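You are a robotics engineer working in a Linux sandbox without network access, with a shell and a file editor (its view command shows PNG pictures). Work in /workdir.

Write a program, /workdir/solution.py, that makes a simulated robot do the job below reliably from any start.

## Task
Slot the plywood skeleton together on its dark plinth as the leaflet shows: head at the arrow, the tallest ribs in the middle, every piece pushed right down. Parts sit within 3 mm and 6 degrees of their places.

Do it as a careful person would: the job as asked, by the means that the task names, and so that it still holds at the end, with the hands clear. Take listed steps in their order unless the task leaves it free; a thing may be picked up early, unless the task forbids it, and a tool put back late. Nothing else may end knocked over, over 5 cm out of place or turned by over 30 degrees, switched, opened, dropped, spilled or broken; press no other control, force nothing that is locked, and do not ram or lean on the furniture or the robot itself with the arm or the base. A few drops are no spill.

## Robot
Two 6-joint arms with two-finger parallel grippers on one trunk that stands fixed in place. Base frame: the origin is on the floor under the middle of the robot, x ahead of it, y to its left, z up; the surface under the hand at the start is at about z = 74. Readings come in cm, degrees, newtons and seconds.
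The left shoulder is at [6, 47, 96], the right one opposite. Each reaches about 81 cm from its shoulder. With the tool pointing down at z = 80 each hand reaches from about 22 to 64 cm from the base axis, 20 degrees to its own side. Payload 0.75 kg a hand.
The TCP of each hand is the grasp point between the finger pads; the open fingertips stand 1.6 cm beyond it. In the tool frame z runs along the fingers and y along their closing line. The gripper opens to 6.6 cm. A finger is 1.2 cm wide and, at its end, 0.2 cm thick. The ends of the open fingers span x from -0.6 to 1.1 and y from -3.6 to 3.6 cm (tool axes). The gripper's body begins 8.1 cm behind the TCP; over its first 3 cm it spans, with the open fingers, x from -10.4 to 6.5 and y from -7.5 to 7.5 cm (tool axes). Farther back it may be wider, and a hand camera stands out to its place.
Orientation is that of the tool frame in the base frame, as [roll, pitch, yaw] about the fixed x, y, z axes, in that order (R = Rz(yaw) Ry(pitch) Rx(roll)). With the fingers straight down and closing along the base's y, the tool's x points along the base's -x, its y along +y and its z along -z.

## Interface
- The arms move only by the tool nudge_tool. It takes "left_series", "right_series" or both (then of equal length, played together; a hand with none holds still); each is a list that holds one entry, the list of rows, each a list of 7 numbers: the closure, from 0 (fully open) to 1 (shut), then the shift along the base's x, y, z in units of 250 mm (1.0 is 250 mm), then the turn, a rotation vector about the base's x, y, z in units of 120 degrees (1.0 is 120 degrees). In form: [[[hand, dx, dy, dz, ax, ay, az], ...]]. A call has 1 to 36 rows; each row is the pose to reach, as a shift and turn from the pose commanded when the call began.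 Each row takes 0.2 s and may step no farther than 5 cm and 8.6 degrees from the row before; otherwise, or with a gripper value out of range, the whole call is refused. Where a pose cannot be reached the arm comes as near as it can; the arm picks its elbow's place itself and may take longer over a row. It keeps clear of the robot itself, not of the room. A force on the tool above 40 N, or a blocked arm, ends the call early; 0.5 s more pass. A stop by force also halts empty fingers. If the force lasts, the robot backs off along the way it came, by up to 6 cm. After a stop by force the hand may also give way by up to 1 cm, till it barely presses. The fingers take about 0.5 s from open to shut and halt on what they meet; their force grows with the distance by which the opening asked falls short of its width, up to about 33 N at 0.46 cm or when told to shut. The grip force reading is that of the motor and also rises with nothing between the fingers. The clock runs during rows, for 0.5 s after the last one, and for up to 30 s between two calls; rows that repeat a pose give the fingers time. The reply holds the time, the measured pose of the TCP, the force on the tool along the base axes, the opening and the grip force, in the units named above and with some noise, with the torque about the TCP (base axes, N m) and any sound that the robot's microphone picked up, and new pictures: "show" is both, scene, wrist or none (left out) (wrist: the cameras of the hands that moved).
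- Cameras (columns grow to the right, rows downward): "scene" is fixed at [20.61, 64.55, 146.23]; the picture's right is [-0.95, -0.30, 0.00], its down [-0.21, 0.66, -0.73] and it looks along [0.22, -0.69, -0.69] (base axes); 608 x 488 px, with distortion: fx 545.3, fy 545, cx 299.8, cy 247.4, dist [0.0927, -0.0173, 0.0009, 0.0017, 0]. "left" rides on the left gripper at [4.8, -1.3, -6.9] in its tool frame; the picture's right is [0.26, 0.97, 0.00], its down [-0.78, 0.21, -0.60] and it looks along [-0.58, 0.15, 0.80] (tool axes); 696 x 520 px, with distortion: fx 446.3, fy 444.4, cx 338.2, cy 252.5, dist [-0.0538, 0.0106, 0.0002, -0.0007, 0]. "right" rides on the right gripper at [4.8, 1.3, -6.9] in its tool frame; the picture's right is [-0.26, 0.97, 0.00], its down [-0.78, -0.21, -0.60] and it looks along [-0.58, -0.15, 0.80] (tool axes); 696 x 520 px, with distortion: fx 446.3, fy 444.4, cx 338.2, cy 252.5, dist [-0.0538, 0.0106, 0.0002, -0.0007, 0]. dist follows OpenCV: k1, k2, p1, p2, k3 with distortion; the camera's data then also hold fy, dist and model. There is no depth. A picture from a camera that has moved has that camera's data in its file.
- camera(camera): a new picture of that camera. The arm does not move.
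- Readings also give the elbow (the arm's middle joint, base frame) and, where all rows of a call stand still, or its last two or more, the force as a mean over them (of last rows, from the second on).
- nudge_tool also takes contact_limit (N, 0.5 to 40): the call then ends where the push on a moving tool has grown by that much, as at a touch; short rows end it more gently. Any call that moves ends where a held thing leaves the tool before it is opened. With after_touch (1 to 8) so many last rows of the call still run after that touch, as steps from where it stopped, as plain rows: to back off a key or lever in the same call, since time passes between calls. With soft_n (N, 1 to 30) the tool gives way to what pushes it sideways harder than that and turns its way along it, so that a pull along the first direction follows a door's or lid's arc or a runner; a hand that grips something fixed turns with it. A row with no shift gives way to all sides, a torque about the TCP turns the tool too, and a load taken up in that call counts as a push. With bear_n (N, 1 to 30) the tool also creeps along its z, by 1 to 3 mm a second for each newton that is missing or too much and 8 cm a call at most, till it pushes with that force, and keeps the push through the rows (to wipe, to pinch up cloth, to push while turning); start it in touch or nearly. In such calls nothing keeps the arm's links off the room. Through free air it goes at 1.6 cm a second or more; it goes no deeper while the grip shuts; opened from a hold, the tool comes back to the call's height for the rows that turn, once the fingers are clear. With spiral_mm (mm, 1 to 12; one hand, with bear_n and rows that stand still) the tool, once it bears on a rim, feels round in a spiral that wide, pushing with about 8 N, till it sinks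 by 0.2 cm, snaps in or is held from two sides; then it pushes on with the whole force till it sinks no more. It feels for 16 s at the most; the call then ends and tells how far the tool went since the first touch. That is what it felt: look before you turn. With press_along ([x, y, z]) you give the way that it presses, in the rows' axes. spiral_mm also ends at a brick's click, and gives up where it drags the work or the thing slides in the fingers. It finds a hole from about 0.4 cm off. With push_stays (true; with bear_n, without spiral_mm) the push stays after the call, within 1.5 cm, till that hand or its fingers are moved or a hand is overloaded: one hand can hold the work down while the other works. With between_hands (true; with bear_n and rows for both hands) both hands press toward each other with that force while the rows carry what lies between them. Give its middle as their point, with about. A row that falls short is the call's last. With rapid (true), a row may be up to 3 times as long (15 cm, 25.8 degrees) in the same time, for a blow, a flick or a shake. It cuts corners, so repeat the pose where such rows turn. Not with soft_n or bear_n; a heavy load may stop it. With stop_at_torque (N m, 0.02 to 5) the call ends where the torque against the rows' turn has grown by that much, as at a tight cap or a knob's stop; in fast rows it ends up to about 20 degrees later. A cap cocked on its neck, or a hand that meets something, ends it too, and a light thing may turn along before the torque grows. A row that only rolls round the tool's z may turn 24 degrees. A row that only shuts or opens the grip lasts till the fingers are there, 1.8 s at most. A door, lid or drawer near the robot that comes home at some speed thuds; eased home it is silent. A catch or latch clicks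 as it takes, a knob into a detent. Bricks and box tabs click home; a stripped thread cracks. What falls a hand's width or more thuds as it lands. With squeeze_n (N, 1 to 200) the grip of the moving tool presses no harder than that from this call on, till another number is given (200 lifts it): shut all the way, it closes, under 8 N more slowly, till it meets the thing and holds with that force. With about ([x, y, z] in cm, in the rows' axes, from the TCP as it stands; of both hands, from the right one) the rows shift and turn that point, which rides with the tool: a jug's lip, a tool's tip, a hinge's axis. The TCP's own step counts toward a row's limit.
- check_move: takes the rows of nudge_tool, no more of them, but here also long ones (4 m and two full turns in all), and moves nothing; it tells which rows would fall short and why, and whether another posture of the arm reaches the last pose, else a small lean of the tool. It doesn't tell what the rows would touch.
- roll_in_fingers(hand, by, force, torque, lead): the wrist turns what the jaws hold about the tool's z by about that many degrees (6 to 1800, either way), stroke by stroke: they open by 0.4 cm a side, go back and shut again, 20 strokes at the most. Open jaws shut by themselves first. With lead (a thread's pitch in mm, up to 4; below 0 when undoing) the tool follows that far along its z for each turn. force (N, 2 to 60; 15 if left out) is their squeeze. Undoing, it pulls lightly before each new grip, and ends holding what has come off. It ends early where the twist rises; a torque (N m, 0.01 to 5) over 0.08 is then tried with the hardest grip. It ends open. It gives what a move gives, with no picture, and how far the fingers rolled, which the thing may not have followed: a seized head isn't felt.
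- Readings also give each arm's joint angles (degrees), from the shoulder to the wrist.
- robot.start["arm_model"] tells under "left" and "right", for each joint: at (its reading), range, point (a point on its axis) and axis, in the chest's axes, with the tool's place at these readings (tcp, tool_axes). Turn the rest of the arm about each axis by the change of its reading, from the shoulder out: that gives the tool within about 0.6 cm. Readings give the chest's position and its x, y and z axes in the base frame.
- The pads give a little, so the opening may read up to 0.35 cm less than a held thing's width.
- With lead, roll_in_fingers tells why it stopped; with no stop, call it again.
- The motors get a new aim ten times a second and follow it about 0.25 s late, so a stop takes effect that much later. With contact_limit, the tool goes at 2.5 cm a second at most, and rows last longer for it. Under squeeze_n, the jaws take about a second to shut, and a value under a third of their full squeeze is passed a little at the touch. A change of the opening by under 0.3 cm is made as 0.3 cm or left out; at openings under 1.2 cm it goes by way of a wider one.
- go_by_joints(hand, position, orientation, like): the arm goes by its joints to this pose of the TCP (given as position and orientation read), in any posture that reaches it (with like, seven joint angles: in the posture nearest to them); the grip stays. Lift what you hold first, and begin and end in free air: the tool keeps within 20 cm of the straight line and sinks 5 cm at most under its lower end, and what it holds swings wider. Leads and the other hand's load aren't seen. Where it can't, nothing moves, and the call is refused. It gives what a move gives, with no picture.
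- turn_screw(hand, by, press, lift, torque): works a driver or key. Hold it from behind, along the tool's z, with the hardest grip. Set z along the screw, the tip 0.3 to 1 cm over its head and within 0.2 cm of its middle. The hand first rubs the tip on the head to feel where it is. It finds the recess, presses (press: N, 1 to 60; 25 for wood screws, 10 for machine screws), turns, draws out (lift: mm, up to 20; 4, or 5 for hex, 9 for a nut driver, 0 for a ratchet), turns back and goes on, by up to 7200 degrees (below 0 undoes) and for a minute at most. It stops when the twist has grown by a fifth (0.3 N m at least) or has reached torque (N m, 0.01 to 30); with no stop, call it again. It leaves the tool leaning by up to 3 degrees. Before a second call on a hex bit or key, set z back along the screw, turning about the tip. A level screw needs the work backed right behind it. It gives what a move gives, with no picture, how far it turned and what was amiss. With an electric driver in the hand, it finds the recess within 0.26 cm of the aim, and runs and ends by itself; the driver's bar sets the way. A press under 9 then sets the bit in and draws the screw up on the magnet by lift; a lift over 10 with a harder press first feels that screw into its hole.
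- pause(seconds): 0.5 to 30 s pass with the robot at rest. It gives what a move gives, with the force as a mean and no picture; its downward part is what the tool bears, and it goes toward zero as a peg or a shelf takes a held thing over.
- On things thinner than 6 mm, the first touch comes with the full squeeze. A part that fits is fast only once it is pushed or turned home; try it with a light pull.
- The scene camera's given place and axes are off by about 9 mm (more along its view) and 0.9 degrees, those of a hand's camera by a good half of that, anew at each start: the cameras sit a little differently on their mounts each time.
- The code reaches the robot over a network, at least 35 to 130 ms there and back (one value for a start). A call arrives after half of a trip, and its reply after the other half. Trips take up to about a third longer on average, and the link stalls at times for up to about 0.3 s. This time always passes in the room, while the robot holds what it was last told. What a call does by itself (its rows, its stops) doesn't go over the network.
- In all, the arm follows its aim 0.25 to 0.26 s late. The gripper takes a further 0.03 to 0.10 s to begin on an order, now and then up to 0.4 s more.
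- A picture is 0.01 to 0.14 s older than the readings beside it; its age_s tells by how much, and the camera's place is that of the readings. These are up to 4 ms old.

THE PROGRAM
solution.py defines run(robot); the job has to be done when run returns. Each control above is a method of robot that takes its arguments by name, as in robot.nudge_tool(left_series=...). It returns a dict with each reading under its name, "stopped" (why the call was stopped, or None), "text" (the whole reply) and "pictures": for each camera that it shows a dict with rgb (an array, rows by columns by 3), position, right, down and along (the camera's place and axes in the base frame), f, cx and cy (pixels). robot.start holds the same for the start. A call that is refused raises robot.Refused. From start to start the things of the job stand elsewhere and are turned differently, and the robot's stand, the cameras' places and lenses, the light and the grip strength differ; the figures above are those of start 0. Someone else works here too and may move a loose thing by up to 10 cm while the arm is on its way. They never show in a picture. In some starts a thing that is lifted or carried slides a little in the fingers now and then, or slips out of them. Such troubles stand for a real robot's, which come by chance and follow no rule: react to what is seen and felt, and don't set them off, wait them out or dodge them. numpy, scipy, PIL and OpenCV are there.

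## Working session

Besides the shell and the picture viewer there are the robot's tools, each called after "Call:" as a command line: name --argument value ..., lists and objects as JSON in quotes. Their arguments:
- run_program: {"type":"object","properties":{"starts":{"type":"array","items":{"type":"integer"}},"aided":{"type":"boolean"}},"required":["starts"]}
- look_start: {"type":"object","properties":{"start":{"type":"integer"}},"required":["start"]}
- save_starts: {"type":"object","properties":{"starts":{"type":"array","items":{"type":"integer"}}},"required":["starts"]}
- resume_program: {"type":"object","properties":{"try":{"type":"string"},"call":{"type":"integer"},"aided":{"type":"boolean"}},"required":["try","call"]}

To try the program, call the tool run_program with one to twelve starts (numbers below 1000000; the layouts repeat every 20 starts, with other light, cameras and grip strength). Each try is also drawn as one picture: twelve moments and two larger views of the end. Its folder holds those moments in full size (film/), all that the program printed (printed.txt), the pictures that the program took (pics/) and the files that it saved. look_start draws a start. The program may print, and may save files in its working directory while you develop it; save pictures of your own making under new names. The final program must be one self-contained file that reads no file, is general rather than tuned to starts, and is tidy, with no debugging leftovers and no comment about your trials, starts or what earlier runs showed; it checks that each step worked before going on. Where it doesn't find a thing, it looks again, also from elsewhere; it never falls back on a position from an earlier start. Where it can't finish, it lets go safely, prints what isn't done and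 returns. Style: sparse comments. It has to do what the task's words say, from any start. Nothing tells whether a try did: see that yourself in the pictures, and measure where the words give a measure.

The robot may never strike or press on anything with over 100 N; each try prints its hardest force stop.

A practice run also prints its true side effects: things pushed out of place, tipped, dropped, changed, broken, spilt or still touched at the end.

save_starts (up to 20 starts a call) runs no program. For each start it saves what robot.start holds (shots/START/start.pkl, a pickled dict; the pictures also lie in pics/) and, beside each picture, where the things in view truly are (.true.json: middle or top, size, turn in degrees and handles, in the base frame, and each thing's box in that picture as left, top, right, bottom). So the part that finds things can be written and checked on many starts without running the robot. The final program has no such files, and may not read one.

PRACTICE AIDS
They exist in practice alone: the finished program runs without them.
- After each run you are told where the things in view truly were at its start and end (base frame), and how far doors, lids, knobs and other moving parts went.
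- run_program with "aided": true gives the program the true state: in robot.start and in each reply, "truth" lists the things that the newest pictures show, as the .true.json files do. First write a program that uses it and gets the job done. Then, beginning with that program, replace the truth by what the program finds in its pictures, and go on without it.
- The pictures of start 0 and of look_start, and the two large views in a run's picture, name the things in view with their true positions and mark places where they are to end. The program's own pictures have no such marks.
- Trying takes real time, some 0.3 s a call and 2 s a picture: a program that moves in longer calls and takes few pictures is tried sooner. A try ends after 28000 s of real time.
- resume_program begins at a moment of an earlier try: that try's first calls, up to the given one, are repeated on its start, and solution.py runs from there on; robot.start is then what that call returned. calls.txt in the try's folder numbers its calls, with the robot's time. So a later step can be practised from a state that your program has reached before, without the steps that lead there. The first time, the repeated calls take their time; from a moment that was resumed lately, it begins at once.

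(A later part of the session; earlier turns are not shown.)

```bash
cd /workdir && cat src/f_find.py
```

```text
# ---------------------------------------------------------------- finding things

CELL = 0.4
GRID_X, GRID_Y = np.arange(14, 82, CELL), np.arange(-60, 60, CELL)
ON_TABLE = np.array([1, 1, 0.01, 0.03, 0.03, 3.0])
IN_GROOVE = np.array([0.35, 0.04, 0.01, 1.2, 0.2, 0.6])
NUDGED = np.array([0.15, 0.15, 0.005, 0.02, 0.02, 0.7])
SEATED = np.array([0.06, 0.06, 0.15, 1.5, 1.2, 1.5])


def recalled(world, views):
    """Yields the views, each with the arms as they stood when it was taken."""
    now = world.reply
    try:
        for view in views:
            world.read(view.reply)
            yield view
    finally:
        world.read(now)


def mosaic(world, views, colours, height):
    """How much each spot at that height above the table shows one of the colours."""
    total, count = 0.4 * 0.05, 0.05
    for view in recalled(world, views):
        shade = np.max([view.colours[colour] for colour in colours], 0)
        value, seen = view.plan(shade, inv(world.table.pose()) @ view.arm.camera.pose(), GRID_X[:, None], GRID_Y, height)
        total, count = total + value * seen, count + seen
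    return (total / count).astype(np.float32)


def best_places(layers, count, yaws):
    """Matches layers of (map, [(polygon, weight)]) at all places; gives scores with poses on the table."""
    reach = int(max(norm(polygon, axis=1).max() for _, areas in layers for polygon, _ in areas) / CELL) + 1
    scores = []
    for yaw in yaws:
        score = 0
        for shade, areas in layers:
            kernel = np.zeros((2 * reach + 1,) * 2, np.float32)
            for polygon, weight in areas:
                mask = np.zeros(kernel.shape, np.uint8)
                corners = (np.array(polygon) @ rot((0, 0, yaw))[:2, :2].T / CELL + reach)[:, ::-1]
                cv2.fillPoly(mask, [np.round(corners * 16).astype(np.int32)], 1, shift=4)
                kernel += mask * np.float32(weight / mask.sum())
            score = score + cv2.filter2D(shade, -1, kernel, borderType=cv2.BORDER_CONSTANT)
        scores.append(score)
    scores, places = np.array(scores), []
    for _ in range(count):
        k, i, j = np.unravel_index(scores.argmax(), scores.shape)
        places.append((scores[k, i, j], shift(GRID_X[i], GRID_Y[j]) @ turn(z=yaws[k])))
        scores[abs((yaws - yaws[k] + 180) % 360 - 180) < 25, max(i - 6, 0):i + 7, max(j - 6, 0):j + 7] = -9
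    return places


def framed(width, depth, rim=1.0):
    """A filled rectangle that counts for a match, in a frame that counts against it."""
    sides = [(rectangle(k * (width + rim + 0.4) / 2, 0, rim, depth), -0.2) for k in (1, -1)]
    sides += [(rectangle(0, k * (depth + rim + 0.4) / 2, width, rim), -0.2) for k in (1, -1)]
    return [(rectangle(0, 0, width - 0.4, depth - 0.4), 1)] + sides


def plinth_places(world, views):
    yaws = np.arange(0, 360, 4)
    layers = [(mosaic(world, views, ['brown'], 1.4), framed(22.4, 10.8)),
              (mosaic(world, views, ['white'], 1.4), [(rectangle(-4.2, -4, 6.4, 1.6), 0.5)])]
    return best_places(layers, 2, yaws)


def rack_places(world, views, body):
    shade = mosaic(world, views, ['grey', 'wood'], body.shape.top)
    grid = np.stack(np.broadcast_arrays(GRID_X[:, None], GRID_Y, 0), -1)
    shade[GRID_X < 20] = 0
    for other in world.known():
        if other.name == 'rack':
            shade[(abs(apply(inv(other.local()), grid)) < (other.shape.length / 2, other.shape.width / 2, 9)).all(2)] = 0
    return best_places([(shade, framed(body.shape.length, body.shape.width))], 6, np.arange(-90, 90, 3))


def leaflet_places(world, views):
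    areas = [(rectangle(2, 0, 3.6, 41), 1), (rectangle(-2, 0, 3.6, 41), -1)]
    areas += [(rectangle(1, y, 2, 3), -0.2) for y in (-23, 23)]
    return best_places([(mosaic(world, views, ['white'], 0), areas)], 2, np.arange(-60, 61, 3))


def holder_places(world, views):
    def stripe(x0, x1, weight):
        return [(rectangle((x0 + x1) / 2, y, x1 - x0, 0.5), weight * w) for y, w in ((0, 1), (2.5, -0.25), (-2.5, -0.25))]

    upper = stripe(-15, 10, 1) + stripe(13, 18, -0.2) + stripe(-20, -16.5, -0.2)
    lower = stripe(8, 16, 0.4) + stripe(-18, -13, -0.2)
    layers = [(mosaic(world, views, ['wood'], z), areas) for z, areas in ((3.8, upper), (1.5, lower))]
    return best_places(layers, 4, np.arange(0, 360, 3))


def shown(view, shape, T):
    """A measure of how much of the shape is in the picture."""
    u = view.pixels(apply(inv(view.arm.camera.pose()) @ T, shape.points))
    return np.mean(view.inside(u) & view.at(view.free, u)) * np.ptp(u, axis=0).max() ** 0.3


def confirm(world, views, body, places, fitted, sigma=1.0, least=0.55):
    """Puts the body at that one of the places where its edges fit best."""
    def fit(place):
        body.attach(world.table, place, ON_TABLE * (sigma, sigma, 1, 1, 1, sigma))
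        return sum(share or 0 for view in recalled(world, views) for share in world.observe(view, fitted).values())

    before, best, every = world.snapshot(), (least, None), views
    for _, place in places:
        if any(other.parent is world.table and other is not body and other.shape.colour != 'wood' and
               other.shape.distance(apply(inv(other.local()) @ place, [(0, 0, 1)]), 2) < 2 for other in world.bodies):
            continue
        views = best_views(world, every, fitted[0].shape, world.table.pose() @ place @ fitted[0].offset(body), 3)
        score = fit(place) / len(views)
        if score > best[0]:
            best = score, world.snapshot()
        world.restore(before)
    if best[1]:
        world.restore(best[1])
    return bool(best[1])


def best_views(world, views, shape, T, count):
    ranks = [shown(view, shape, T) for view in recalled(world, views)]
    return [views[i] for i in np.argsort(ranks)[::-1][:count]]


def refit(world, views, bodies):
    """Fits the bodies in all the views; gives those that do not fit where they should show."""
    shares = [world.observe(view, bodies) for view in recalled(world, views)]
    return [body for body in bodies if np.mean([s[body] for s in shares if s[body] is not None] or 1) < 0.3]


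def still_there(world, views, body):
    if body.parent:
        body.loosen(NUDGED * 2)
    return bool(body.parent) and not refit(world, best_views(world, views, body.shape, body.pose(), 4), [body])


def weigh(world, views, part):
    """Fits the piece, and gives the evidence that it is there."""
    vote = 0
    for view in recalled(world, views):
        world.observe(view, [part], 0.4)
        vote += world.evidence(view, part, part.shape)
    return vote


def find_at(world, views, part, base, poses, sigma):
    """Puts the piece on the base at that one of the poses where its edges fit best, if they fit anywhere."""
    before, best = world.snapshot(), (40, None)
    for T in poses:
        part.attach(base, inv(base.pose()) @ T, sigma, shift(z=part.shape.height / 2))
        near = best_views(world, views, part.shape, T, 6)
        weigh(world, near, part)
        best = max(best, (weigh(world, near, part), world.snapshot()), key=lambda item: item[0])
        world.restore(before)
    if best[1]:
        world.restore(best[1])
    return bool(best[1])


def stray_wood(world, views):
    """For each cell of the space over the table: toward 1 if it shows wood that nothing known explains, -1 if empty."""
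    cells = np.stack(np.meshgrid(GRID_X, GRID_Y, np.arange(0, 18, CELL), indexing='ij'), -1)
    scene, full, empty = world.known(), *np.zeros((2, *cells.shape[:3]))
    explains = np.array([body.shape.colour in ('wood', 'white') for body in scene] + [False] * 7, np.uint8)
    for view in recalled(world, views):
        world.draw(view, scene)
        fresh = 1 - cv2.dilate(explains[view.item], np.ones((7, 7)))
        to_camera = inv(view.arm.camera.pose()) @ world.table.pose()
        for i, slab in enumerate(cells):
            C = apply(to_camera, slab)
            u = view.pixels(C)
            shows = view.inside(u) & view.at(view.free, u) & (C[..., 2] > 3) & (view.at(view.near, u) * (C[..., 2] - 0.4) < 1)
            wood = view.at(view.colours['wood'], u)
            full[i] += shows * wood * view.at(fresh, u)
            empty[i] += shows * (1 - wood) * 2
    return (full - empty) / (full + empty + 1)


def stray_poses(wood, shape):
    """The poses on the table at which the piece lies best within those cells."""
    random, corner = np.random.default_rng(0), np.array([GRID_X[0], GRID_Y[0], 0])
    spots = random.uniform(shape.outline.min(0), shape.outline.max(0), (1000, 2))
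    spots = [(x, 0, z) for x, z in spots if cv2.pointPolygonTest(np.float32(shape.outline), (x, z), True) > 0.1][:80]
    middle = np.mean(spots, 0)
    spots, cells = spots - middle, np.argwhere(wood > 0.3) * CELL + corner

    def score(R, t):
        P = spots @ np.swapaxes(R, -1, -2) + t[..., None, :]
        return map_coordinates(wood, np.moveaxis(P - corner, -1, 0) / CELL, order=1, cval=-1).mean(-1)

    if not len(cells):
        return []
    tilts = np.where(random.random(30000) < 0.6, random.choice((90, -90), 30000), random.uniform(-180, 180, 30000))
    R = Rotation.from_euler('yxz', np.c_[random.uniform(0, 360, 30000), tilts, random.uniform(0, 360, 30000)], True).as_matrix()
    t = random.choice(cells, len(R)) - np.einsum('nij,nj->ni', R, random.choice(spots, len(R)))
    best = np.argsort(-score(R, t))[:60]
    R, t = R[best], t[best]
    for width in np.geomspace(0.5, 0.04, 16):
        steps = random.standard_normal((2, 60, 80, 3)) * width * (np.arange(80) > 0)[:, None]
        turns = Rotation.from_rotvec(steps[0].reshape(-1, 3) / spots.std() / 3).as_matrix().reshape(60, 80, 3, 3)
        R, t = turns @ R[:, None], t[:, None] + steps[1]
        best = range(60), score(R, t).argmax(1)
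        R, t = R[best], t[best]
    poses = []
    for i in np.argsort(-score(R, t)):
        T = pose(t[i], R[i]) @ pose(-middle)
        if all(cKDTree(apply(other, shape.points)).query(apply(T, shape.points))[0].max() > 0.8 for other in poses):
            poses.append(T)
    return poses[:8]


def name_parts(world, views, racks, parts):
    """Matches the pieces to the outlines that stand in the racks' grooves."""
    x, z = np.meshgrid(np.arange(-5, 5, 0.2), np.arange(1.3, 13, 0.2))
    grooves = [(rack, shift(0, y, rack.shape.floor)) for rack in racks for y in rack.shape.grooves]
    wood = [[] for _ in grooves]
    for view in recalled(world, views):
        for found, (rack, local) in zip(wood, grooves):
            value, seen = view.plan(view.colours['wood'], inv(rack.pose() @ local) @ view.arm.camera.pose(), x, 0, z)
            found.append(np.where(seen, value, 0.8))
    wood = [np.sort(found, 0)[:2].mean(0) - 0.5 for found in wood]

    def mask(name, way, along):
        corners = (SHAPES[name].outline * (way, 1) + (along + 5, -1.3)) / 0.2
        return cv2.fillPoly(np.zeros(x.shape, np.uint8), [np.round(corners * 16).astype(np.int32)], 1, shift=4)

    def stand(part, g, s):
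        (rack, local), (way, along) = grooves[g], stands[s]
        part.attach(rack, local @ shift(along) @ turn(z=180 * (way < 0)), IN_GROOVE)

    names = np.array([part.name for part in parts])
    stands = [(way, along) for way in (1, -1) for along in np.arange(-2.4, 2.5, 0.2)]
    scores = {name: np.einsum('gij,sij->gs', wood, [mask(name, *stand) for stand in stands]) for name in sorted(set(names))}
    table = np.array([scores[name].max(1) for name in names])
    tenants = {g: parts[k] for g, k in zip(*linear_sum_assignment(-table.T))}
    for g, part in tenants.items():
        stand(part, g, scores[part.name][g].argmax())
    refit(world, views, list(tenants.values()))

    # The outlines overlap, so the likelier names are then weighed by their edges.
    before, votes, ways = world.snapshot(), np.full(table.shape, -999.0), {}
    for g, part in tenants.items():
        best = best_views(world, views, part.shape, part.pose(), 5)
        for name in (name for name in scores if name == part.name or scores[name][g].max() > table[:, g].max() - 60):
            part.shape = SHAPES[name]
            halves = np.arange(len(stands)).reshape(2, -1)[:1 + (name not in SYMMETRIC)]
            for s in (half[scores[name][g, half].argmax()] for half in halves):
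                stand(part, g, s)
                ways[name, g] = max(ways.get((name, g), (-999, 0)), (weigh(world, best, part), s))
                votes[names == name, g] = ways[name, g][0]
                world.restore(before)
        part.shape = SHAPES[part.name]
    for part in parts:
        part.parent = None
    for g, k in zip(*linear_sum_assignment(-np.maximum(votes, 0).T)):
        if votes[k, g] > 0:
            stand(parts[k], g, ways[names[k], g][1])
    refit(world, views, [part for part in parts if part.parent])
    return votes, table


def face_arrow(world, views, body):
    """Turns the plinth round if its white arrow shows at the other end."""
    inner = np.array([[4, 1, 1], [2, 2, 2], [1, 3, 2], [1, 2, 3]]) @ np.array(ARROW) / 6
    contrast = 0
    for view in recalled(world, views):
        camera = inv(body.pose()) @ view.arm.camera.pose()
        for way in (1, -1):
            white, seen = view.plan(view.colours['white'], camera, *(way * inner.T), 1.4)
            contrast += way * (white * seen).sum()
    if contrast < 0:
        body.attach(world.table, body.local() @ turn(z=180), ON_TABLE * 0.3)
    return abs(contrast) > 1.5


def find_plinth(world, views, body):
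    """Finds the plinth in one view, then brings the others into line with it, which calibrates the arms."""
    found = [(plinth_places(world, [view]), view) for view in views]
    before, best = world.snapshot(), (0.5, None)
    for places, first in sorted(found, key=lambda item: -item[0][0][0])[:4]:
        if confirm(world, [first], body, places, [body], 3, 0.85):
            shares = {}
            for least in (0.88, 0.88, 0.7):
                rest = [view for view in best_views(world, views, body.shape, body.pose(), None) if not shares.get(view)]
                shares.update({view: world.observe(view, [body], least)[body] for view in recalled(world, rest)})
            score = min(np.mean([share for view, share in shares.items() if share is not None and view.arm is arm] or 0)
                        for arm in {view.arm for view in views})
            best = max(best, (score, world.snapshot()), key=lambda item: item[0])
        world.restore(before)
        if best[0] > 0.85:
            break
    if best[1]:
        world.restore(best[1])
    return bool(best[1]) and face_arrow(world, views, body)


def find_rack(world, views, body):
    """Finds a rack, and then how far it extends."""
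    body.shape = rack(7)
    if not confirm(world, views, body, rack_places(world, views, body), [body]):
        return False
    options = [(rack(count), shift(y=3.6 * k)) for count, ks in ((7, (-1, 0, 1)), (8, (-1.5, -0.5, 0.5, 1.5))) for k in ks]
    scores = np.zeros(len(options))
    for view in recalled(world, views):
        if world.observe(view, [body])[body]:
            scores += [world.evidence(view, body, *option) for option in options]
    body.shape, local = options[scores.argmax()]
    body.attach(world.table, body.local() @ local, ON_TABLE * 0.2)
    return True
```

```bash
cd /workdir && cat src/g_room.py src/h_plan.py
```

```text
# ---------------------------------------------------------------- ways through the room

class Room:
    """What an arm has to keep clear of."""

    def __init__(self, arm, without=(), alone=False, moved=()):
        world, other = arm.world, arm.world.other(arm)
        poses = {body: body.pose() for body in world.known() if body.parent is not arm and body not in without}
        poses.update(moved)
        things = [(body.shape, T) for body, T in poses.items()] + [(TRUNK, np.eye(4))]
        self.things = [(shape, inv(T)) for shape, T in things]
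        corners = [apply(T, np.vstack([face for face, _ in shape.faces])) for shape, T in things]
        self.boxes = np.array([(c.min(0), c.max(0)) for c in corners]).reshape(-1, 2, 3)
        self.floor = world.table.pose()[2, 3]
        self.top = max([self.floor + 13] + [c[:, 2].max() for c, (s, _) in zip(corners, things) if s.colour == 'wood'])
        self.arm, self.others = arm, []
        if not alone:
            self.avoid(other, [other.q])

    def avoid(self, other, postures, thickness=2.5, cloud=None):
        cloud = other.cloud() if cloud is None else cloud
        hands = np.vstack([apply(other.hand(q)[0], cloud) for q in postures])
        links = np.vstack([other.links(q) for q in postures])
        self.others = [(cKDTree(hands), thickness), (cKDTree(links), 4.5 + thickness)]

    def apart(self, q):
        """How far the arm's links keep from the other arm, and its wrist from the robot's chest."""
        links = self.arm.links(q)
        return min([links[-1, 0] - 2] + [tree.query(links)[0].min() - thickness - 4.5 for tree, thickness in self.others])

    def admits(self, T, spare=0):
        """Whether the arm reaches the pose with its links clear of the other arm."""
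        return (q := self.arm.reach(T)) is not None and self.apart(q) > spare

    def clearance(self, points, within=4.0):
        least = min(within, points[:, 2].min() - self.floor)
        near = ((self.boxes[:, 0] < points.max(0) + least) & (self.boxes[:, 1] > points.min(0) - least)).all(1)
        for i in np.flatnonzero(near):
            low, high = self.boxes[i]
            close = points[((points > low - max(least, 0)) & (points < high + max(least, 0))).all(1)]
            if len(close):
                least = min(least, self.things[i][0].distance(apply(self.things[i][1], close), max(least, 0.01)))
        for tree, thickness in self.others:
            least = min(least, tree.query(points[::2], distance_upper_bound=within + thickness)[0].min() - thickness)
        return least


def within_reach(arm, T):
    """The pose, drawn toward the shoulder if it lies too far out."""
    way = apply(T, WRIST) - arm.pivots[1]
    far = np.sqrt(max((LONGEST - 1.5) ** 2 - way[2] ** 2, 100))
    return pose(way * (1, 1, 0) * min(far / norm(way[:2]) - 1, 0)) @ T


def climb(arm, room, cloud, q):
    """Postures that lead up from q, each step where there is most room, and how low the hand reaches in each."""
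    def step(x, y):
        after = arm.solve(within_reach(arm, shift(x, y, 2.5) @ T), postures[-1])[0]
        return room.clearance(apply(arm.hand(after)[0], cloud), 2.4) - 0.1 * np.hypot(x, y), after

    postures, bottoms = [q], []
    while True:
        T = arm.hand(postures[-1])[0]
        bottoms.append(apply(T, cloud)[:, 2].min())
        if bottoms[-1] > room.top + 7 or len(postures) > 10:
            return postures, np.array(bottoms)
        steps = [step(0, 0)]
        steps += [step(x, y) for x, y in ((0.7, 0), (-0.7, 0), (0, 0.7), (0, -0.7)) if steps[0][0] < 2.3]
        postures.append(max(steps, key=lambda item: item[0])[1])


def routes(arm, end, room, cloud):
    """Lists of postures from here to the end, the better ones first. A load is carried as low as may be."""
    distance = norm(offset(arm.pose(), arm.hand(end)[0]) * (1, 1, 0.3, 0.2, 0.2, 0.2))
    if distance < 10:
        yield [arm.q, end]
    climbs, random = [climb(arm, room, cloud, q) for q in (arm.q, end)], np.random.default_rng(0)

    def up_to(level):
        return [postures[:1 + (bottoms < level).sum()] for postures, bottoms in climbs]

    low = np.arange(max(bottoms[0] for _, bottoms in climbs) - 0.5, room.top + 7, 2.5)
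    for level in [*low[:9 * bool(arm.load())], room.top + 2, room.top + 6, *low]:
        out, back = up_to(level)
        yield out + back[::-1]
    for _ in range(40):
        ends, aside = up_to(room.top + random.uniform(-8, 8)), pose(random.normal((-6, 8 * arm.sign, 2), (7, 7, 3)))
        middle = [arm.solve(within_reach(arm, aside @ arm.hand(way[-1])[0]), way[-1])[0] for way in ends]
        yield ends[0] + middle + ends[1][::-1]


def paced(arm, corners, room, cloud, margins, wanted):
    """Rows of joint angles through the corners, shorter where things are near; None if the way is not free."""
    marks = np.array([apply(arm.hand(q)[0], box((0, 6), (0, 6), (0, -20))) for q in corners])
    lengths = np.maximum(norm(np.diff(marks, axis=0), axis=2).max(1), abs(np.diff(corners, axis=0)).max(1) / 2.2)
    along = np.r_[0, np.cumsum(lengths + 1e-6)]
    path, s, step = [], 0, 0.8
    while s < along[-1]:
        s = min(s + step, along[-1])
        path.append(np.array([np.interp(s, along, angles) for angles in np.transpose(corners)]))
        free = min(room.clearance(apply(arm.hand(path[-1])[0], cloud)), room.apart(path[-1]))
        if free < min(wanted, margins[0] - 0.25 + 0.1 * s, margins[1] - 0.25 + 0.1 * (along[-1] - s)):
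            return None
        step = min(np.clip(free, 0.8, 3.4), step + 0.7, 0.8 + 0.4 * (along[-1] - s))
    return path


def free_way(arm, goal, thickness=2.5):
    end, other = arm.reach(goal, 0.3), arm.world.other(arm)
    if end is None:
        raise Trouble(f'the {arm.side} arm cannot reach there')
    room, cloud = Room(arm, alone=True), arm.cloud()
    room.avoid(other, [other.q], thickness)
    margins = [min(room.clearance(apply(T, cloud)), room.apart(q)) for T, q in ((arm.pose(), arm.q), (goal, end))]
    for wanted, give in ((1.8, 0), (0.7, 0.3)):
        for corners in routes(arm, end, room, cloud):
            if path := paced(arm, corners, room, cloud, np.subtract(margins, give), wanted):
                return path


def travel(arm, goal):
    if not (path := free_way(arm, goal) or free_way(arm, goal, 1.3)):
        raise Trouble(f'the {arm.side} arm finds no free way')
    arm.learn_aim(arm.glide(path))


def first_free(arm, poses, room, cloud, wanted):
    for T in (within_reach(arm, T) for T in poses):
        if room.clearance(apply(T, cloud)) > wanted and arm.reach(T) is not None:
            return T
    raise Trouble(f'the {arm.side} arm finds no room there')


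def park(arm):
    """Sends the arm off to the side; the other one goes first if it bars the way."""
    def rest(mover):
        return hand_at((30, 34 * mover.sign, 103), -25 * mover.sign, 5)

    for mover in (arm, arm.world.other(arm)):
        if min(arm.miss(rest(arm)), mover.miss(rest(mover))) > 3 and (path := free_way(mover, rest(mover))):
            mover.glide(path)
    if arm.miss(rest(arm)) > 3:
        travel(arm, rest(arm))


def make_way(arm, poses):
    """Sends the other arm off if it stands near the way through these poses."""
    room, cloud = Room(arm, arm.world.bodies), arm.cloud()
    postures = [arm.q] + [arm.solve(within_reach(arm, raised(T, h)), arm.home)[0] for T in poses for h in (10, 0)]
    passed = [q for a, b in zip(postures, postures[1:]) for q in np.linspace(a, b, 5)[1:]]
    if min(min(room.clearance(apply(arm.hand(q)[0], cloud), 2), room.apart(q)) for q in passed) < 2:
        park(arm.world.other(arm))


def looking_at(arm, point, yaw, dip, distance):
    """The hand's pose that shows the point a little below the open fingers."""
    camera = pose(point) @ turn(z=yaw) @ turn(y=90 + dip) @ shift(z=-distance) @ turn(y=-7) @ turn(z=90)
    return camera @ inv(arm.camera.local())


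def vantages(arm, frame, subjects, keep_off=(), unlike=()):
    """Free poses from which the camera measures the subjects at the frame, above all along its y; the best first.

    The other hand is to pass the poses `keep_off`, and is taken to stand at the first of them.
    """
    world, other, point = arm.world, arm.world.other(arm), frame[:3, 3]
    room, cloud, scene = Room(arm), arm.cloud(), world.known()
    room.avoid(other, [other.q] + [other.solve(T, other.q)[0] for T in keep_off])
    ground = room.boxes[[shape.colour in ('grey', 'brown', 'wood') for shape, _ in room.things], :, 1]
    way = point - arm.pivots[1]
    ahead, options = np.arctan2(way[1], way[0]) / RAD, []

    def free(T):
        P = apply(T, cloud)
        unknown = (P[:, 1] < ground.min()) | (P[:, 1] > ground.max())
        return P[unknown, 2].min(initial=999) > room.floor + 13 and room.clearance(P, 2.1) > 2 and room.admits(T, 2)

    for asides, dips in ((range(-60, 61, 20), (28, 42, 58)), (range(-50, 51, 20), (21, 35, 50))):
        for aside, dip in itertools.product(asides, dips) if len(options) < 6 else ():
            poses = (looking_at(arm, point, ahead + aside, dip, distance) for distance in (15, 18, 22, 27, 33, 40))
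            options += itertools.islice(filter(free, poses), 1)
    stand = next(iter(keep_off), other.pose())
    poses = [stand @ body.local() if body.parent is other else body.pose() for body in scene]
    items = [(body.shape, T) for body, T in zip(scene, poses)] + other.pieces(stand)
    wooden = np.array([shape.colour == 'wood' for shape, _ in items] + [False] * 4)

    def doubt(T):
        to_camera, view, total = inv(T @ arm.camera.local()), arm.view, 0
        view.render([(shape, to_camera @ M) for shape, M in items + arm.pieces(T)])
        for group in subjects:
            information = np.diag(np.repeat((10.0, 0.2), 3))
            for i in map(scene.index, group):
                P, N, bare = view.samples(items[i][0], to_camera @ poses[i], i, real=False)
                if len(P) >= 20:
                    u, G = view.motion(apply(inv(frame) @ poses[i], P), to_camera @ frame)
                    G, weight = (G * N[..., None]).sum(1), np.where(wooden[view.at(view.item, u + 2 * N)], 0.2, 1)
                    information += without_swell(G, weight * 4 / max(1, len(P) / 100), bare).T @ G
            total += np.diag(np.linalg.inv(information)) @ (0.3, 1, 0.3, 0.001, 0.001, 0.001)
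        return total * 3 ** sum(norm(offset(T, old)[3:]) < 25 for old in unlike)

    return sorted(options, key=doubt)


def take_vantage(arm, poses):
    """Goes to the first of the poses that has a free way, and gives it."""
    for T in poses[:4]:
        if path := free_way(arm, T) or free_way(arm, T, 1.3):
            arm.learn_aim(arm.glide(path))
            arm.open()
            return [T]
    return []


# ---------------------------------------------------------------- places and grips

LEAN = 10


class Place:
    """Where a piece is to sit on a base. It first meets something `lead` above that, near its point `seat`."""

    def __init__(self, name, base, nominal, seat, lead, supports=()):
        self.name, self.base, self.nominal, self.lead, self.supports = name, base, nominal, lead, supports
        self.seat, self.part = np.array([0, 0, seat]), None
        self.overhangs = bool(supports) and abs(nominal[0, 3]) > 9
        self.play = 2.0 if base.name != 'plinth' else 0.0
        self.slant = (0, 0) if supports else (-0.28, LEAN)

    def pose(self):
        shifts = []
        for support in self.supports:
            joint = apply(inv(support.nominal) @ self.nominal, self.seat) * (1, 0, 1)
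            shifts.append(apply(support.part.offset(self.base), joint) - apply(support.nominal, joint))
        return self.base.pose() @ pose(np.mean(shifts or [np.zeros(3)], 0)) @ self.nominal

    def side(self, arm):
        T = self.pose()
        return np.sign(T[:3, 1] @ (arm.pivots[1] - T[:3, 3]))

    def above(self, side, lift, aside=0.0, lean=0.0):
        """The piece's pose on its way in, shifted and leaning toward that side."""
        return self.pose() @ shift(0, side * aside, lift) @ about((0, side * PLY / 2, 0), turn(x=-side * lean))

    def fill(self, part):
        """Takes the piece to sit here. From the backbone on, the skeleton's pieces go with one another."""
        parent = self.supports[0].part if len(self.supports) == 1 else self.base
        along = shift(np.clip(self.error(part)[0], -self.play, self.play))
        self.part = part.attach(parent, inv(parent.pose()) @ self.pose() @ along, SEATED * 1.5, pose(self.seat))
        for legs in self.supports if len(self.supports) == 2 else ():
            legs.part.attach(part, inv(part.pose()) @ legs.part.pose(), SEATED, shift(z=5.5))

    def vacate(self):
        for body in self.part.family()[::-1]:
            body.attach(self.base, body.offset(self.base), SEATED)
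        self.part = None

    def error(self, part):
        return untwist(about(-self.seat, inv(self.pose()) @ part.pose()))

    def takes(self, part):
        error = self.error(part)
        across = np.hypot(max(abs(error[0]) - self.play, 0), error[1])
        return abs(error[2]) < 0.3 and across < 0.35 and abs(error[3:]).max() < 7 + 2 * self.play


def leaflet_steps(base):
    def across(name, x, z, seat, lead, supports=()):
        return Place(name, base, shift(x, 0, z) @ turn(z=90), seat, lead, supports)

    legs = [across('pair of legs', x, 0.5, 0, 0.9) for x in (-9, 9)]
    spine = [Place('backbone', base, shift(z=5), 1, 2.6, legs)]
    ribs = [[across(name, way * x, 4, 3.6, 2.8, spine) for way in (-1, 1)] for name, x in zip(RIBS, (1, 3, 5, 7))]
    tails = [across('tail bone', x, z, 1.5, 2.8, spine) for x, z in ((14, 4.2), (11.6, 5.2))]
    neck = [across('neck crosspiece', -13.4, 7.2, 1.4, 2.4, spine)]
    skulls = [Place('skull half', base, shift(-13.4, y, 7.6), 1.4, 2.4, neck) for y in (-1.4, 1.4)]
    return [legs, spine, *ribs, tails[:1], tails[1:], neck, skulls]


def free_grooves(part, racks):
    middle = (part.shape.outline[:, 0].max() + part.shape.outline[:, 0].min()) / 2
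    places = []
    for rack in racks:
        shape = rack.shape
        taken = [body.local()[1, 3] for body in part.world.bodies if body.parent is rack and body is not part]
        places += [Place(part.name, rack, shift(0, y, shape.floor) @ turn(z=yaw) @ shift(-middle), 0, shape.top - shape.floor)
                   for y in shape.grooves if all(abs(y - other) > 1 for other in taken)
                   for yaw in (0, 180)[:1 + (part.name not in SYMMETRIC)]]
    return sorted(places, key=lambda place: abs(place.pose()[1, 3]))


# Spots to grip, in the piece's plane: x, z, the width across its edges (0: by its faces) and a cost.
SPOTS = {name: [(1.5, 3.6, 0, 0.8), (0, height - 1.3, 0, 1)] +
         [(0, max(height - 3.5, 6.4), 1.42, 0), (0, height - 1.7, 1.35, 0.7)] * (height > 8) for name, height in RIBS.items()}
SPOTS.update({'pair of legs': [(0, 4.2, 0, 0), (1.8, 4.2, 0, 0.6)],
              'backbone': [(x, 2.05, 0, (x / 6) ** 2) for x in (0, 2, -2, 4, -4, 6, -6)],
              'tail bone': [(0, 3.1, 0, 0), (1.1, 1, 0, 0.8)],
              'neck crosspiece': [(0, 1.4, 5, 3), (1.5, 1.2, 0, 0)],
              'skull half': [(-1.3, 2, 0, 0), (-0.3, 2.7, 0, 0.6), (-2.9, 1.9, 0, 1.5)]})


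class Grip:
    """The hand's pose in the piece's frame, and the side from which it comes.

    A leaning hand turns the piece square to its pads.
    """

    def __init__(self, held, width, cost, lean=0, away=(0, 0, 1)):
        self.held, self.local, self.width, self.cost, self.away = held, held @ turn(x=lean), width, cost, np.array(away)
        self.opening, self.release = min(width + 1.3, OPEN), width + 0.65

    def backed(self, distance):
        return pose(self.away * distance) @ self.local


def upright_grips(name):
    leans = (0, 5, -5, 10, -10, 15, -15) if name == 'backbone' else (0,)
    for (x, z, width, cost), yaw, tilt, lean in itertools.product(SPOTS[name], (0, 180), range(-40, 61, 5), leans):
        for side in (1, -1) if name in SYMMETRIC and x else (1,):
            held = hand_at((side * x, 0, z), yaw + 90 * (width > 0), tilt)
            yield Grip(held, width or PLY, cost + (tilt / 45) ** 2 + 0.7 * (tilt < 0) + (lean / 7) ** 2, lean)


class Move:
    """One arm takes a piece with a grip and brings it to a place, perhaps turned round."""

    def __init__(self, arm, part, grip, place, flip, cost):
        self.arm, self.part, self.grip, self.place, self.flip, self.cost = arm, part, grip, place, flip, cost


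def best_move(arm, part, start, places, grips, room=None):
    """The cheapest way for the arm to bring the piece to one of the places, from the start pose or from its hand."""
    flips = [np.eye(4)] + [turn(z=180)] * (part.name in SYMMETRIC)
    targets = [(place, flip, [place.pose() @ flip, place.above(place.side(arm), place.lead + 1.2, *place.slant) @ flip])
               for place in places for flip in flips]
    options = []
    for grip in grips:
        first = [start @ grip.backed(h) for h in (0, 2.5) if start is not None]
        far = max(map(arm.stretch, first), default=0)
        for place, flip, target in targets if far < LONGEST + 2 else ():
            second = [T @ grip.held for T in target]
            stretch = max(far, *map(arm.stretch, second))
            way = second[0][:3, 3] - arm.pivots[1]
            easy = hand_at(way, np.arctan2(way[1], way[0]) / RAD, 20)
            if stretch < LONGEST + 2:
                twisted = max(norm(offset(easy, T)[3:]) for T in first[:1] + second[:1])
                cost = grip.cost + ramp(stretch, 54, 62) ** 2 * 1.5 + (twisted / 130) ** 2
                options.append((Move(arm, part, grip, place, flip, cost), first, second))
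    empty, best, seen = Room(arm, [part], alone=True), None, {}
    room = room or Room(arm, alone=True, moved={part: start} if start is not None else {})
    for move, first, second in sorted(options, key=lambda option: option[0].cost):
        limit = best.cost if best else 9
        if move.cost > limit:
            break
        if move.grip not in seen:
            cloud = arm.cloud(move.grip.opening, False)
            free = min((room.clearance(apply(T, cloud), 0.6) for T in first), default=0.6)
            seen[move.grip] = free if free > 0.2 and all(room.admits(T) for T in first) else -1
        free = seen[move.grip]
        if free > 0.2:
            cloud = np.vstack([arm.cloud(gap, False) for gap in (move.grip.width, move.grip.release)])
            free = min(free, *(empty.clearance(apply(T, cloud), 0.6) for T in second))
        move.cost += 2 * (0.6 - free) + 10 * max(0.25 - free, 0)
        if free > -0.15 and move.cost < limit and all(empty.admits(T) for T in second):
            best = move
    return best


def plan(world, parts, places, racks):
    """The moves that bring one of the pieces to one of the places, by way of a free groove if need be."""
    def direct(part, start):
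        moves = (best_move(arm, part, start, places, upright_grips(part.name)) for arm in world.arms)
        return [move for move in moves if move]

    plans = [[move] for part in parts for move in direct(part, part.pose())]
    for part in parts if min([moves[0].cost for moves in plans], default=9) > 2.8 else ():
        for groove in free_grooves(part, racks)[:6]:
            for last in direct(part, groove.pose()):
                first = best_move(world.other(last.arm), part, part.pose(), [groove], upright_grips(part.name))
                plans += [[first, last]] if first else []
    if not plans:
        raise Trouble(f'no arm can bring the {places[0].name} to its place')
    return min(plans, key=lambda moves: sum(move.cost + 1 for move in moves))
```

```bash
cd /workdir && cat src/i_job.py src/j_job.py
```

```text
# ---------------------------------------------------------------- taking and fitting pieces

TIPPED = np.array([0.01, 0.01, 0.01, 0.3, 1.2, 0.3])


def see(arm, base, part, doubt, frame=np.eye(4)):
    """Takes a picture and fits the base with what stands on it, and then the piece, more loosely if need be."""
    world, view = arm.world, arm.world.look(arm)
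    bodies = [body for body in base.family() if body is not part] + [part]
    for body in bodies:
        body.loosen(NUDGED * 0.05 if body is base else SEATED * 0.1)
    shares = world.observe(view, bodies)
    for factor in (1, 3):
        if shares[part] == 0:
            before = world.snapshot()
            part.loosen(doubt * factor, frame)
            shares.update(world.observe(view, [part], 0.65))
            if not shares[part]:
                world.restore(before)
    return shares


def pick(move):
    arm, part, grip, base = move.arm, move.part, move.grip, move.part.root()

    def hand(distance):
        return part.pose() @ grip.backed(distance)

    make_way(arm, [hand(0)])
    travel(arm, first_free(arm, map(hand, np.arange(4, 30, 1.5)), Room(arm), arm.cloud(OPEN), 2))
    arm.open()
    base.loosen(NUDGED)
    part.loosen(IN_GROOVE * (0.3, 1, 1, 1, 1, 1))
    shares = see(arm, base, part, SEATED * 1.5)
    if not (shares[base] or shares[part]) or shares[part] == 0:
        raise Trouble(f'the {part.name} is not where it was')
    arm.jaws(grip.opening)
    travel(arm, hand(2.5))
    arm.settle(hand(2.5), 0.2, tries=2)
    arm.move(hand(0.05), 0.7)
    arm.settle(hand(0), 0.13, tries=3)
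    arm.jaws(0)
    if not -0.4 < arm.gap - grip.width < 0.25:
        raise Trouble(f'the fingers did not close on the {part.name}')
    slip = untwist(inv(arm.pose()) @ hand(0)) * (1, 0, 1, 0, 1, 0)
    arm.hold(part, twist(slip) @ inv(grip.held))
    arm.move(raised(arm.pose(), 3.2), 0.6)
    base.loosen(NUDGED)


def lay_down(arm):
    """Lowers the load onto a free spot of the table and lets it go."""
    room, cloud, here = Room(arm), arm.cloud(), arm.pose()
    height = here[2, 3] + room.floor + 0.15 - apply(here, cloud)[:, 2].min()
    room.floor -= 20
    spots = [pose((x, y, height), here[:3, :3]) for x in range(34, 57, 3) for y in range(-24, 25, 3)]
    for T in sorted(spots, key=lambda T: -room.clearance(apply(T, cloud), 8)):
        if room.admits(T) and room.admits(raised(T, 3)):
            travel(arm, raised(T, 3))
            arm.move(T, 0.5)
            arm.load().parent = None
            return arm.jaws(arm.gap + 2)
    raise Trouble(f'the {arm.side} arm finds no spot to put its load down')


class Fitting:
    """Sets a held piece into its place, while the other hand's camera watches."""

    def __init__(self, move):
        self.move, self.arm, self.part, self.place = move, move.arm, move.part, move.place
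        self.world, self.base, self.lead = move.arm.world, move.place.base, move.place.lead
        self.watcher, self.vantages, self.aside, self.caught = self.world.other(self.arm), [], 0.0, None
        self.way, self.slant = self.place.side(self.arm), self.place.slant
        # Held lightly, a blocked piece slides in the fingers rather than jam or tip the skeleton.
        self.light = len(self.place.supports) == 1 and (self.place.overhangs or move.grip.width == PLY)

    def hand(self, lift, aside=0.0, lean=0.0, yaw=0.0):
        """The hand's pose for the piece at that height; once its fork has caught, the hand no longer twists it."""
        T = self.place.above(self.way, lift, aside, lean) @ turn(z=yaw)
        if self.caught is not None:
            T = T @ about(self.place.seat, turn(0, *untwist(inv(self.caught) @ self.part.local())[4:]))
        return T @ inv(self.part.local())

    def error(self):
        return self.place.error(self.part) * (1, self.way, 1, 1, 1, 1)

    def see(self, arm):
        return see(arm, self.base, self.part, IN_HAND * 2, inv(self.part.local()))

    def look(self, force=1.0):
        """Looks after a touch; gives the piece's shift and turn from its place."""
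        self.base.loosen(NUDGED)
        self.part.loosen(IN_HAND * force, inv(self.part.local()))
        self.world.P[self.arm.wander, self.arm.wander] += np.diag(WANDER ** 2)
        for support in self.place.supports:
            support.part.loosen(SEATED, pose(support.seat))
        if self.place.overhangs:
            spine = next(body for body in self.base.family() if body.name == 'backbone')
            spine.loosen(TIPPED, shift(9 * np.sign(self.place.nominal[0, 3]), 0, -4))
        for again in range(3):
            if again:
                self.watch([self.arm.pose()])
            if self.see(self.watcher)[self.part]:
                return self.error()
        raise Trouble(f'the {self.part.name} does not show in the fingers')

    def arrive(self):
        poses = [self.hand(self.lead + h, *self.slant) for h in np.arange(1.5, 30)]
        above = first_free(self.arm, poses, Room(self.arm, alone=True), self.arm.cloud(), 0.9)
        make_way(self.arm, [above])
        travel(self.arm, above)

    def watch(self, poses=()):
        """Brings the other camera to a place that it has not had yet."""
        frame = self.place.pose() @ pose(self.place.seat + (0, 0, min(self.lead, 1)))
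        others = [body for body in self.base.family() if body is not self.part]
        self.vantages += take_vantage(self.watcher, vantages(self.watcher, frame, [[self.part], others], poses, self.vantages))
        self.base.loosen(NUDGED)

    def sight(self):
        for _ in range(3):
            self.watch([self.hand(0.8, *self.slant), self.hand(self.lead, *self.slant), self.hand(0)])
            self.see(self.arm)
            shares = self.see(self.watcher)
            if shares.pop(self.part) and np.mean([share for share in shares.values() if share is not None] or 0) > 0.4:
                return
        raise Trouble(f'the {self.part.name} or its place does not show where it should')

    def hover(self):
        arm = self.arm
        if arm.miss(above := self.hand(self.lead + 1.2, *self.slant)) > 1.4:
            travel(arm, above)
        arm.move(self.hand(self.lead + 0.45, *self.slant))
        self.see(arm)
        self.see(self.watcher)
        goal, seat = self.hand(self.lead + 0.4, *self.slant), apply(self.part.local(), self.place.seat)
        arm.settle(goal, 0.08, seat)
        free = Room(arm, alone=True).clearance(apply(self.hand(0), arm.cloud(loaded=False)))
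        if arm.miss(goal, seat) > 0.5 or arm.solve(self.hand(0), arm.q)[1] > 0.1 or free < -0.45:
            raise Trouble(f'the {self.part.name} cannot be held over its place with this grip')

    def lower(self, lift, gain=0.0):
        """Goes to that height over the slot; with a gain, learns how far the arm drifts along the backbone."""
        self.arm.move(self.hand(lift, self.aside), 0.3)
        self.aside = np.clip(self.aside - gain * self.error()[1], -0.35, 0.35)

    def into_slot(self):
        """Lowers the piece until its fork catches, lines the slots up and goes on down."""
        self.caught = self.part.local()
        for _ in range(4):
            self.lower(1.75, 0.25)
            error = self.look(0.4)
            for lift in (1.65, 1.55, 1.5):
                if norm(error[:2]) > 0.1 or error[2] > 2:
                    self.lower(lift, 0.25)
                    error = self.error()
            if norm(error[:2]) > 0.4 or error[2] > 2.1 or abs(error[4:]).max() > 6:
                return False
            if self.light:
                self.arm.jaws(0, 1)
            for lift in (0.75, 0.55, 0.35, 0.15) if self.light else (0.1,):
                self.lower(min(lift, error[2] - 0.05))
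                expected, error = self.error()[2], self.look()
                if error[2] < 0.25 or error[2] > max(expected + 0.15, 0.85):
                    break
                self.aside *= error[2] > 0.85
            if not 0.6 < error[2] < 1.3:
                return error[2] < 1
            self.aside -= 0.07 * np.sign(error[1]) * (abs(error[1]) > 0.1)
        return False

    def into_mortise(self):
        """Leans the piece so that its lower edge dips in, slides it to the far wall and wriggles it upright there."""
        def glide(*stations):
            self.arm.follow([self.hand(self.lead - depth, *rest) for depth, *rest in stations])

        glide(*((depth, y, LEAN) for depth, y in ((-0.1, -0.28), (0.15, -0.26), (0.3, -0.1), (0.4, 0.15), (0.45, 0.4))))
        push = 0.4
        while (error := self.look())[1] < -0.07 and error[2] > self.lead - 0.25 and push < 1:
            push += 0.3
            glide((0.45, push, LEAN))
        if abs(error[0]) > 0.22 + self.place.play or abs(error[1]) > 0.2:
            return False
        wriggle = (0.6, 1.2, 0.8, 0.4, 0, -0.4, -0.8, -1.2, -0.8, -0.4, 0)
        glide(*((0.5, push, lean, yaw) for lean, yaw in zip(np.linspace(9, 3, 11), wriggle)),
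              (0.6, push), (0.75, 0.6 * push), (0.9, 0.2 * push))
        return self.look()[2] < self.lead - 0.3

    def let_go(self):
        arm, part, place = self.arm, self.part, self.place
        if not self.light:
            arm.move(self.hand(-0.3), 0.3)
        back = (part.pose() @ self.move.flip)[:3, :3] @ self.move.grip.away
        place.fill(part)
        arm.jaws(self.move.grip.release)
        arm.move(within_reach(arm, pose(3 * back) @ arm.pose()), 0.7)
        self.base.loosen(NUDGED)
        for again in range(3):
            if again:
                park(arm)
                self.watch()
                part.loosen(SEATED, pose(place.seat))
            if see(self.watcher, self.base, part, SEATED * 2, pose(place.seat))[part] and place.takes(part):
                return
        place.vacate()
        raise Trouble(f'the {part.name} does not sit in its place')

    def withdraw(self):
        self.caught = None
        if self.arm.load():
            if len(self.place.supports) == 1:
                self.arm.jaws(0, 1)
            self.arm.move(raised(self.arm.pose(), max(self.lead + 0.5 - self.error()[2], 0.1)), 0.5)
            self.arm.jaws(0)

    def run(self):
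        self.arm.hold(self.part, self.part.local() @ self.move.flip)
        self.arrive()
        for attempt in range(3 if self.place.supports else 8):
            if attempt in (0, 1, 2, 5):
                self.sight()
            self.hover()
            try:
                if self.into_slot() if self.place.supports else self.into_mortise():
                    return self.let_go()
            finally:
                self.withdraw()
        raise Trouble(f'the {self.part.name} does not go in')
# ---------------------------------------------------------------- the job

# Places of the left hand for a look over the table, with heading and tilt; the right hand mirrors them.
SURVEY = [((36, 12, 101), -30, -5), ((19, 12, 102), -15, 8), ((19, 32, 102), -15, 8), ((33, 44, 102), -100, 10),
          ((50, 26, 98), -100, 5)]
TRIES = 10


class Job:
    def __init__(self, robot):
        self.world = world = World(robot)
        self.plinth, self.holder = world.add('plinth', plinth()), world.add('holder', holder())
        self.leaflet = world.add('leaflet', leaflet())
        self.racks = [world.add('rack', rack(7)) for _ in range(2)]
        self.steps = leaflet_steps(self.plinth)
        self.places = [place for step in self.steps for place in step]
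        self.parts = [world.add(place.name, SHAPES[place.name]) for place in self.places]
        self.spine = next(part for part in self.parts if part.name == 'backbone')
        self.random = np.random.default_rng(0)
        for arm in world.arms:
            world.look(arm, robot.start['pictures'][arm.side])

    def loose(self):
        return [part for part in self.parts if all(place.part is not part for place in self.places)]

    def due(self):
        """The free places of the leaflet's first unfinished step."""
        return next(filter(None, ([place for place in step if not place.part] for step in self.steps)), [])

    def grooves(self, part):
        return free_grooves(part, [self.holder] if part is self.spine else self.racks)

    def look_from(self, arm, poses, stray):
        views = []
        park(self.world.other(arm))
        for T in poses if not arm.load() else ():
            T = moved(T, self.random.uniform(-1, 1, 6) * (4, 6, 1, 0, 0, 15) * stray)
            if arm.reach(T) is not None:
                travel(arm, T)
                arm.open()
                views.append(self.world.look(arm))
        return views

    def look_round(self, stray):
        return [view for arm in self.world.arms for view in self.look_from(
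            arm, [hand_at((x, y * arm.sign, z), yaw * arm.sign, tilt) for (x, y, z), yaw, tilt in SURVEY], stray)]

    def look_along(self, body, stray):
        T = body.pose()
        arm = min(self.world.arms, key=lambda arm: arm.stretch(T))
        poses = [looking_at(arm, apply(T, (0, end * body.shape.width / 4, 3)), heading(T) + way * 60, 58, 29)
                 for way, end in ((1, 1), (1, -1), (-1, -1), (-1, 1))]
        return self.look_from(arm, poses, stray / 2)

    def take_stock(self, stray):
        """Finds out where everything is."""
        world, loose = self.world, self.loose()
        views = self.look_round(stray)
        for part in loose:
            part.parent = part.parent if part.parent in world.arms else None
        if not (still_there(world, views, self.plinth) or find_plinth(world, views, self.plinth)):
            raise Trouble('the plinth was not found')
        for body in self.racks:
            body.parent = body.parent if still_there(world, views, body) else None
        if not all(body.parent or find_rack(world, views, body) for body in self.racks):
            raise Trouble('a rack was not found')
        if self.spine in loose and not self.spine.parent:
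            self.spine.attach(self.holder, shift(z=self.holder.shape.floor), IN_GROOVE)
            if not confirm(world, views, self.holder, holder_places(world, views), [self.spine]):
                self.spine.parent = None
        if not self.leaflet.parent:
            confirm(world, views, self.leaflet, leaflet_places(world, views), [self.leaflet])
        refit(world, views, [body for body in world.known() if body is not self.leaflet])
        self.check(views)
        self.find_seated(views)
        racked = [part for part in self.loose() if not part.parent and part is not self.spine]
        if racked:
            views += [view for body in self.racks[::-1] for view in self.look_along(body, stray)]
            name_parts(world, views, self.racks, racked)
        for part in self.loose():
            if not part.parent:
                raise Trouble(f'the {part.name} was not found')

    def find_seated(self, views):
        """Looks for pieces at the places that are due, where one may have been let go."""
        for place in self.due():
            part = next((part for part in self.parts if part.name == place.name and not part.parent), None)
            poses = [raised(place.pose(), lift) for lift in (0, 1)]
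            if part and find_at(self.world, views, part, self.plinth, poses, SEATED * 2) and place.takes(part):
                place.fill(part)

    def check(self, views):
        """Gives the places whose pieces do not sit, and vacates those that bear nothing."""
        filled = [place for place in self.places if place.part]
        for place in filled:
            place.part.loosen(SEATED, pose(place.seat))
        gone = refit(self.world, views, self.plinth.family())
        faults = [place for place in filled if place.part in gone or not place.takes(place.part)]
        for place in faults[::-1]:
            if not any(other.part and place in other.supports for other in self.places):
                part = place.part
                place.vacate()
                part.parent = None if part in gone else part.parent
        return faults

    def put_back(self):
        """Sets what the hands hold into a free groove."""
        for arm in self.world.arms:
            if not arm.load() and not arm.opening:
                arm.jaws(arm.gap + 1)
        for arm in self.world.arms:
            if part := arm.load():
                try:
                    arm.jaws(0)
                    grooves = [groove for groove in self.grooves(part) if self.random.random() < 0.7 or part is self.spine]
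                    if move := best_move(arm, part, None, grooves, [Grip(inv(part.local()), arm.gap, 0)]):
                        Fitting(move).run()
                except Trouble as trouble:
                    print(f'Trouble while putting back: {trouble}.')

    def empty_hands(self):
        for _ in range(2):
            self.put_back()
        for arm in self.world.arms:
            if arm.load():
                lay_down(arm)

    def build(self):
        while places := self.due():
            parts = [part for part in self.loose() if part.name == places[0].name]
            for move in plan(self.world, parts, places, self.racks):
                pick(move)
                Fitting(move).run()

    def inspect(self):
        views = []
        for arm in self.world.arms:
            park(self.world.other(arm))
            poses = []
            for x in (-11, 11):
                frame = self.plinth.pose() @ shift(x, 0, 7) @ turn(z=90)
                poses += take_vantage(arm, vantages(arm, frame, [self.plinth.family()], unlike=poses * 2))
                views.append(self.world.look(arm))
        return self.check(views)

    def work(self):
        """Gives what is left undone."""
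        for attempt in range(TRIES):
            try:
                self.put_back()
                self.take_stock(attempt > 0)
                self.empty_hands()
                self.build()
                faults = self.inspect()
                if not self.due():
                    return [f'the {place.name} does not sit right' for place in faults]
            except Trouble as trouble:
                print(f'Trouble: {trouble}.')
        return [f'the {place.name} is not in its place' for place in self.places if not place.part] or ['the last check']

    def leave(self):
        for step in (self.empty_hands, *(lambda arm=arm: park(arm) for arm in self.world.arms)):
            try:
                step()
            except Trouble as trouble:
                print(f'Trouble while leaving: {trouble}.')


def run(robot):
    job = Job(robot)
    undone = job.work()
    job.leave()
    print('Not done: ' + '; '.join(undone) + '.' if undone else 'The skeleton is complete.')
```

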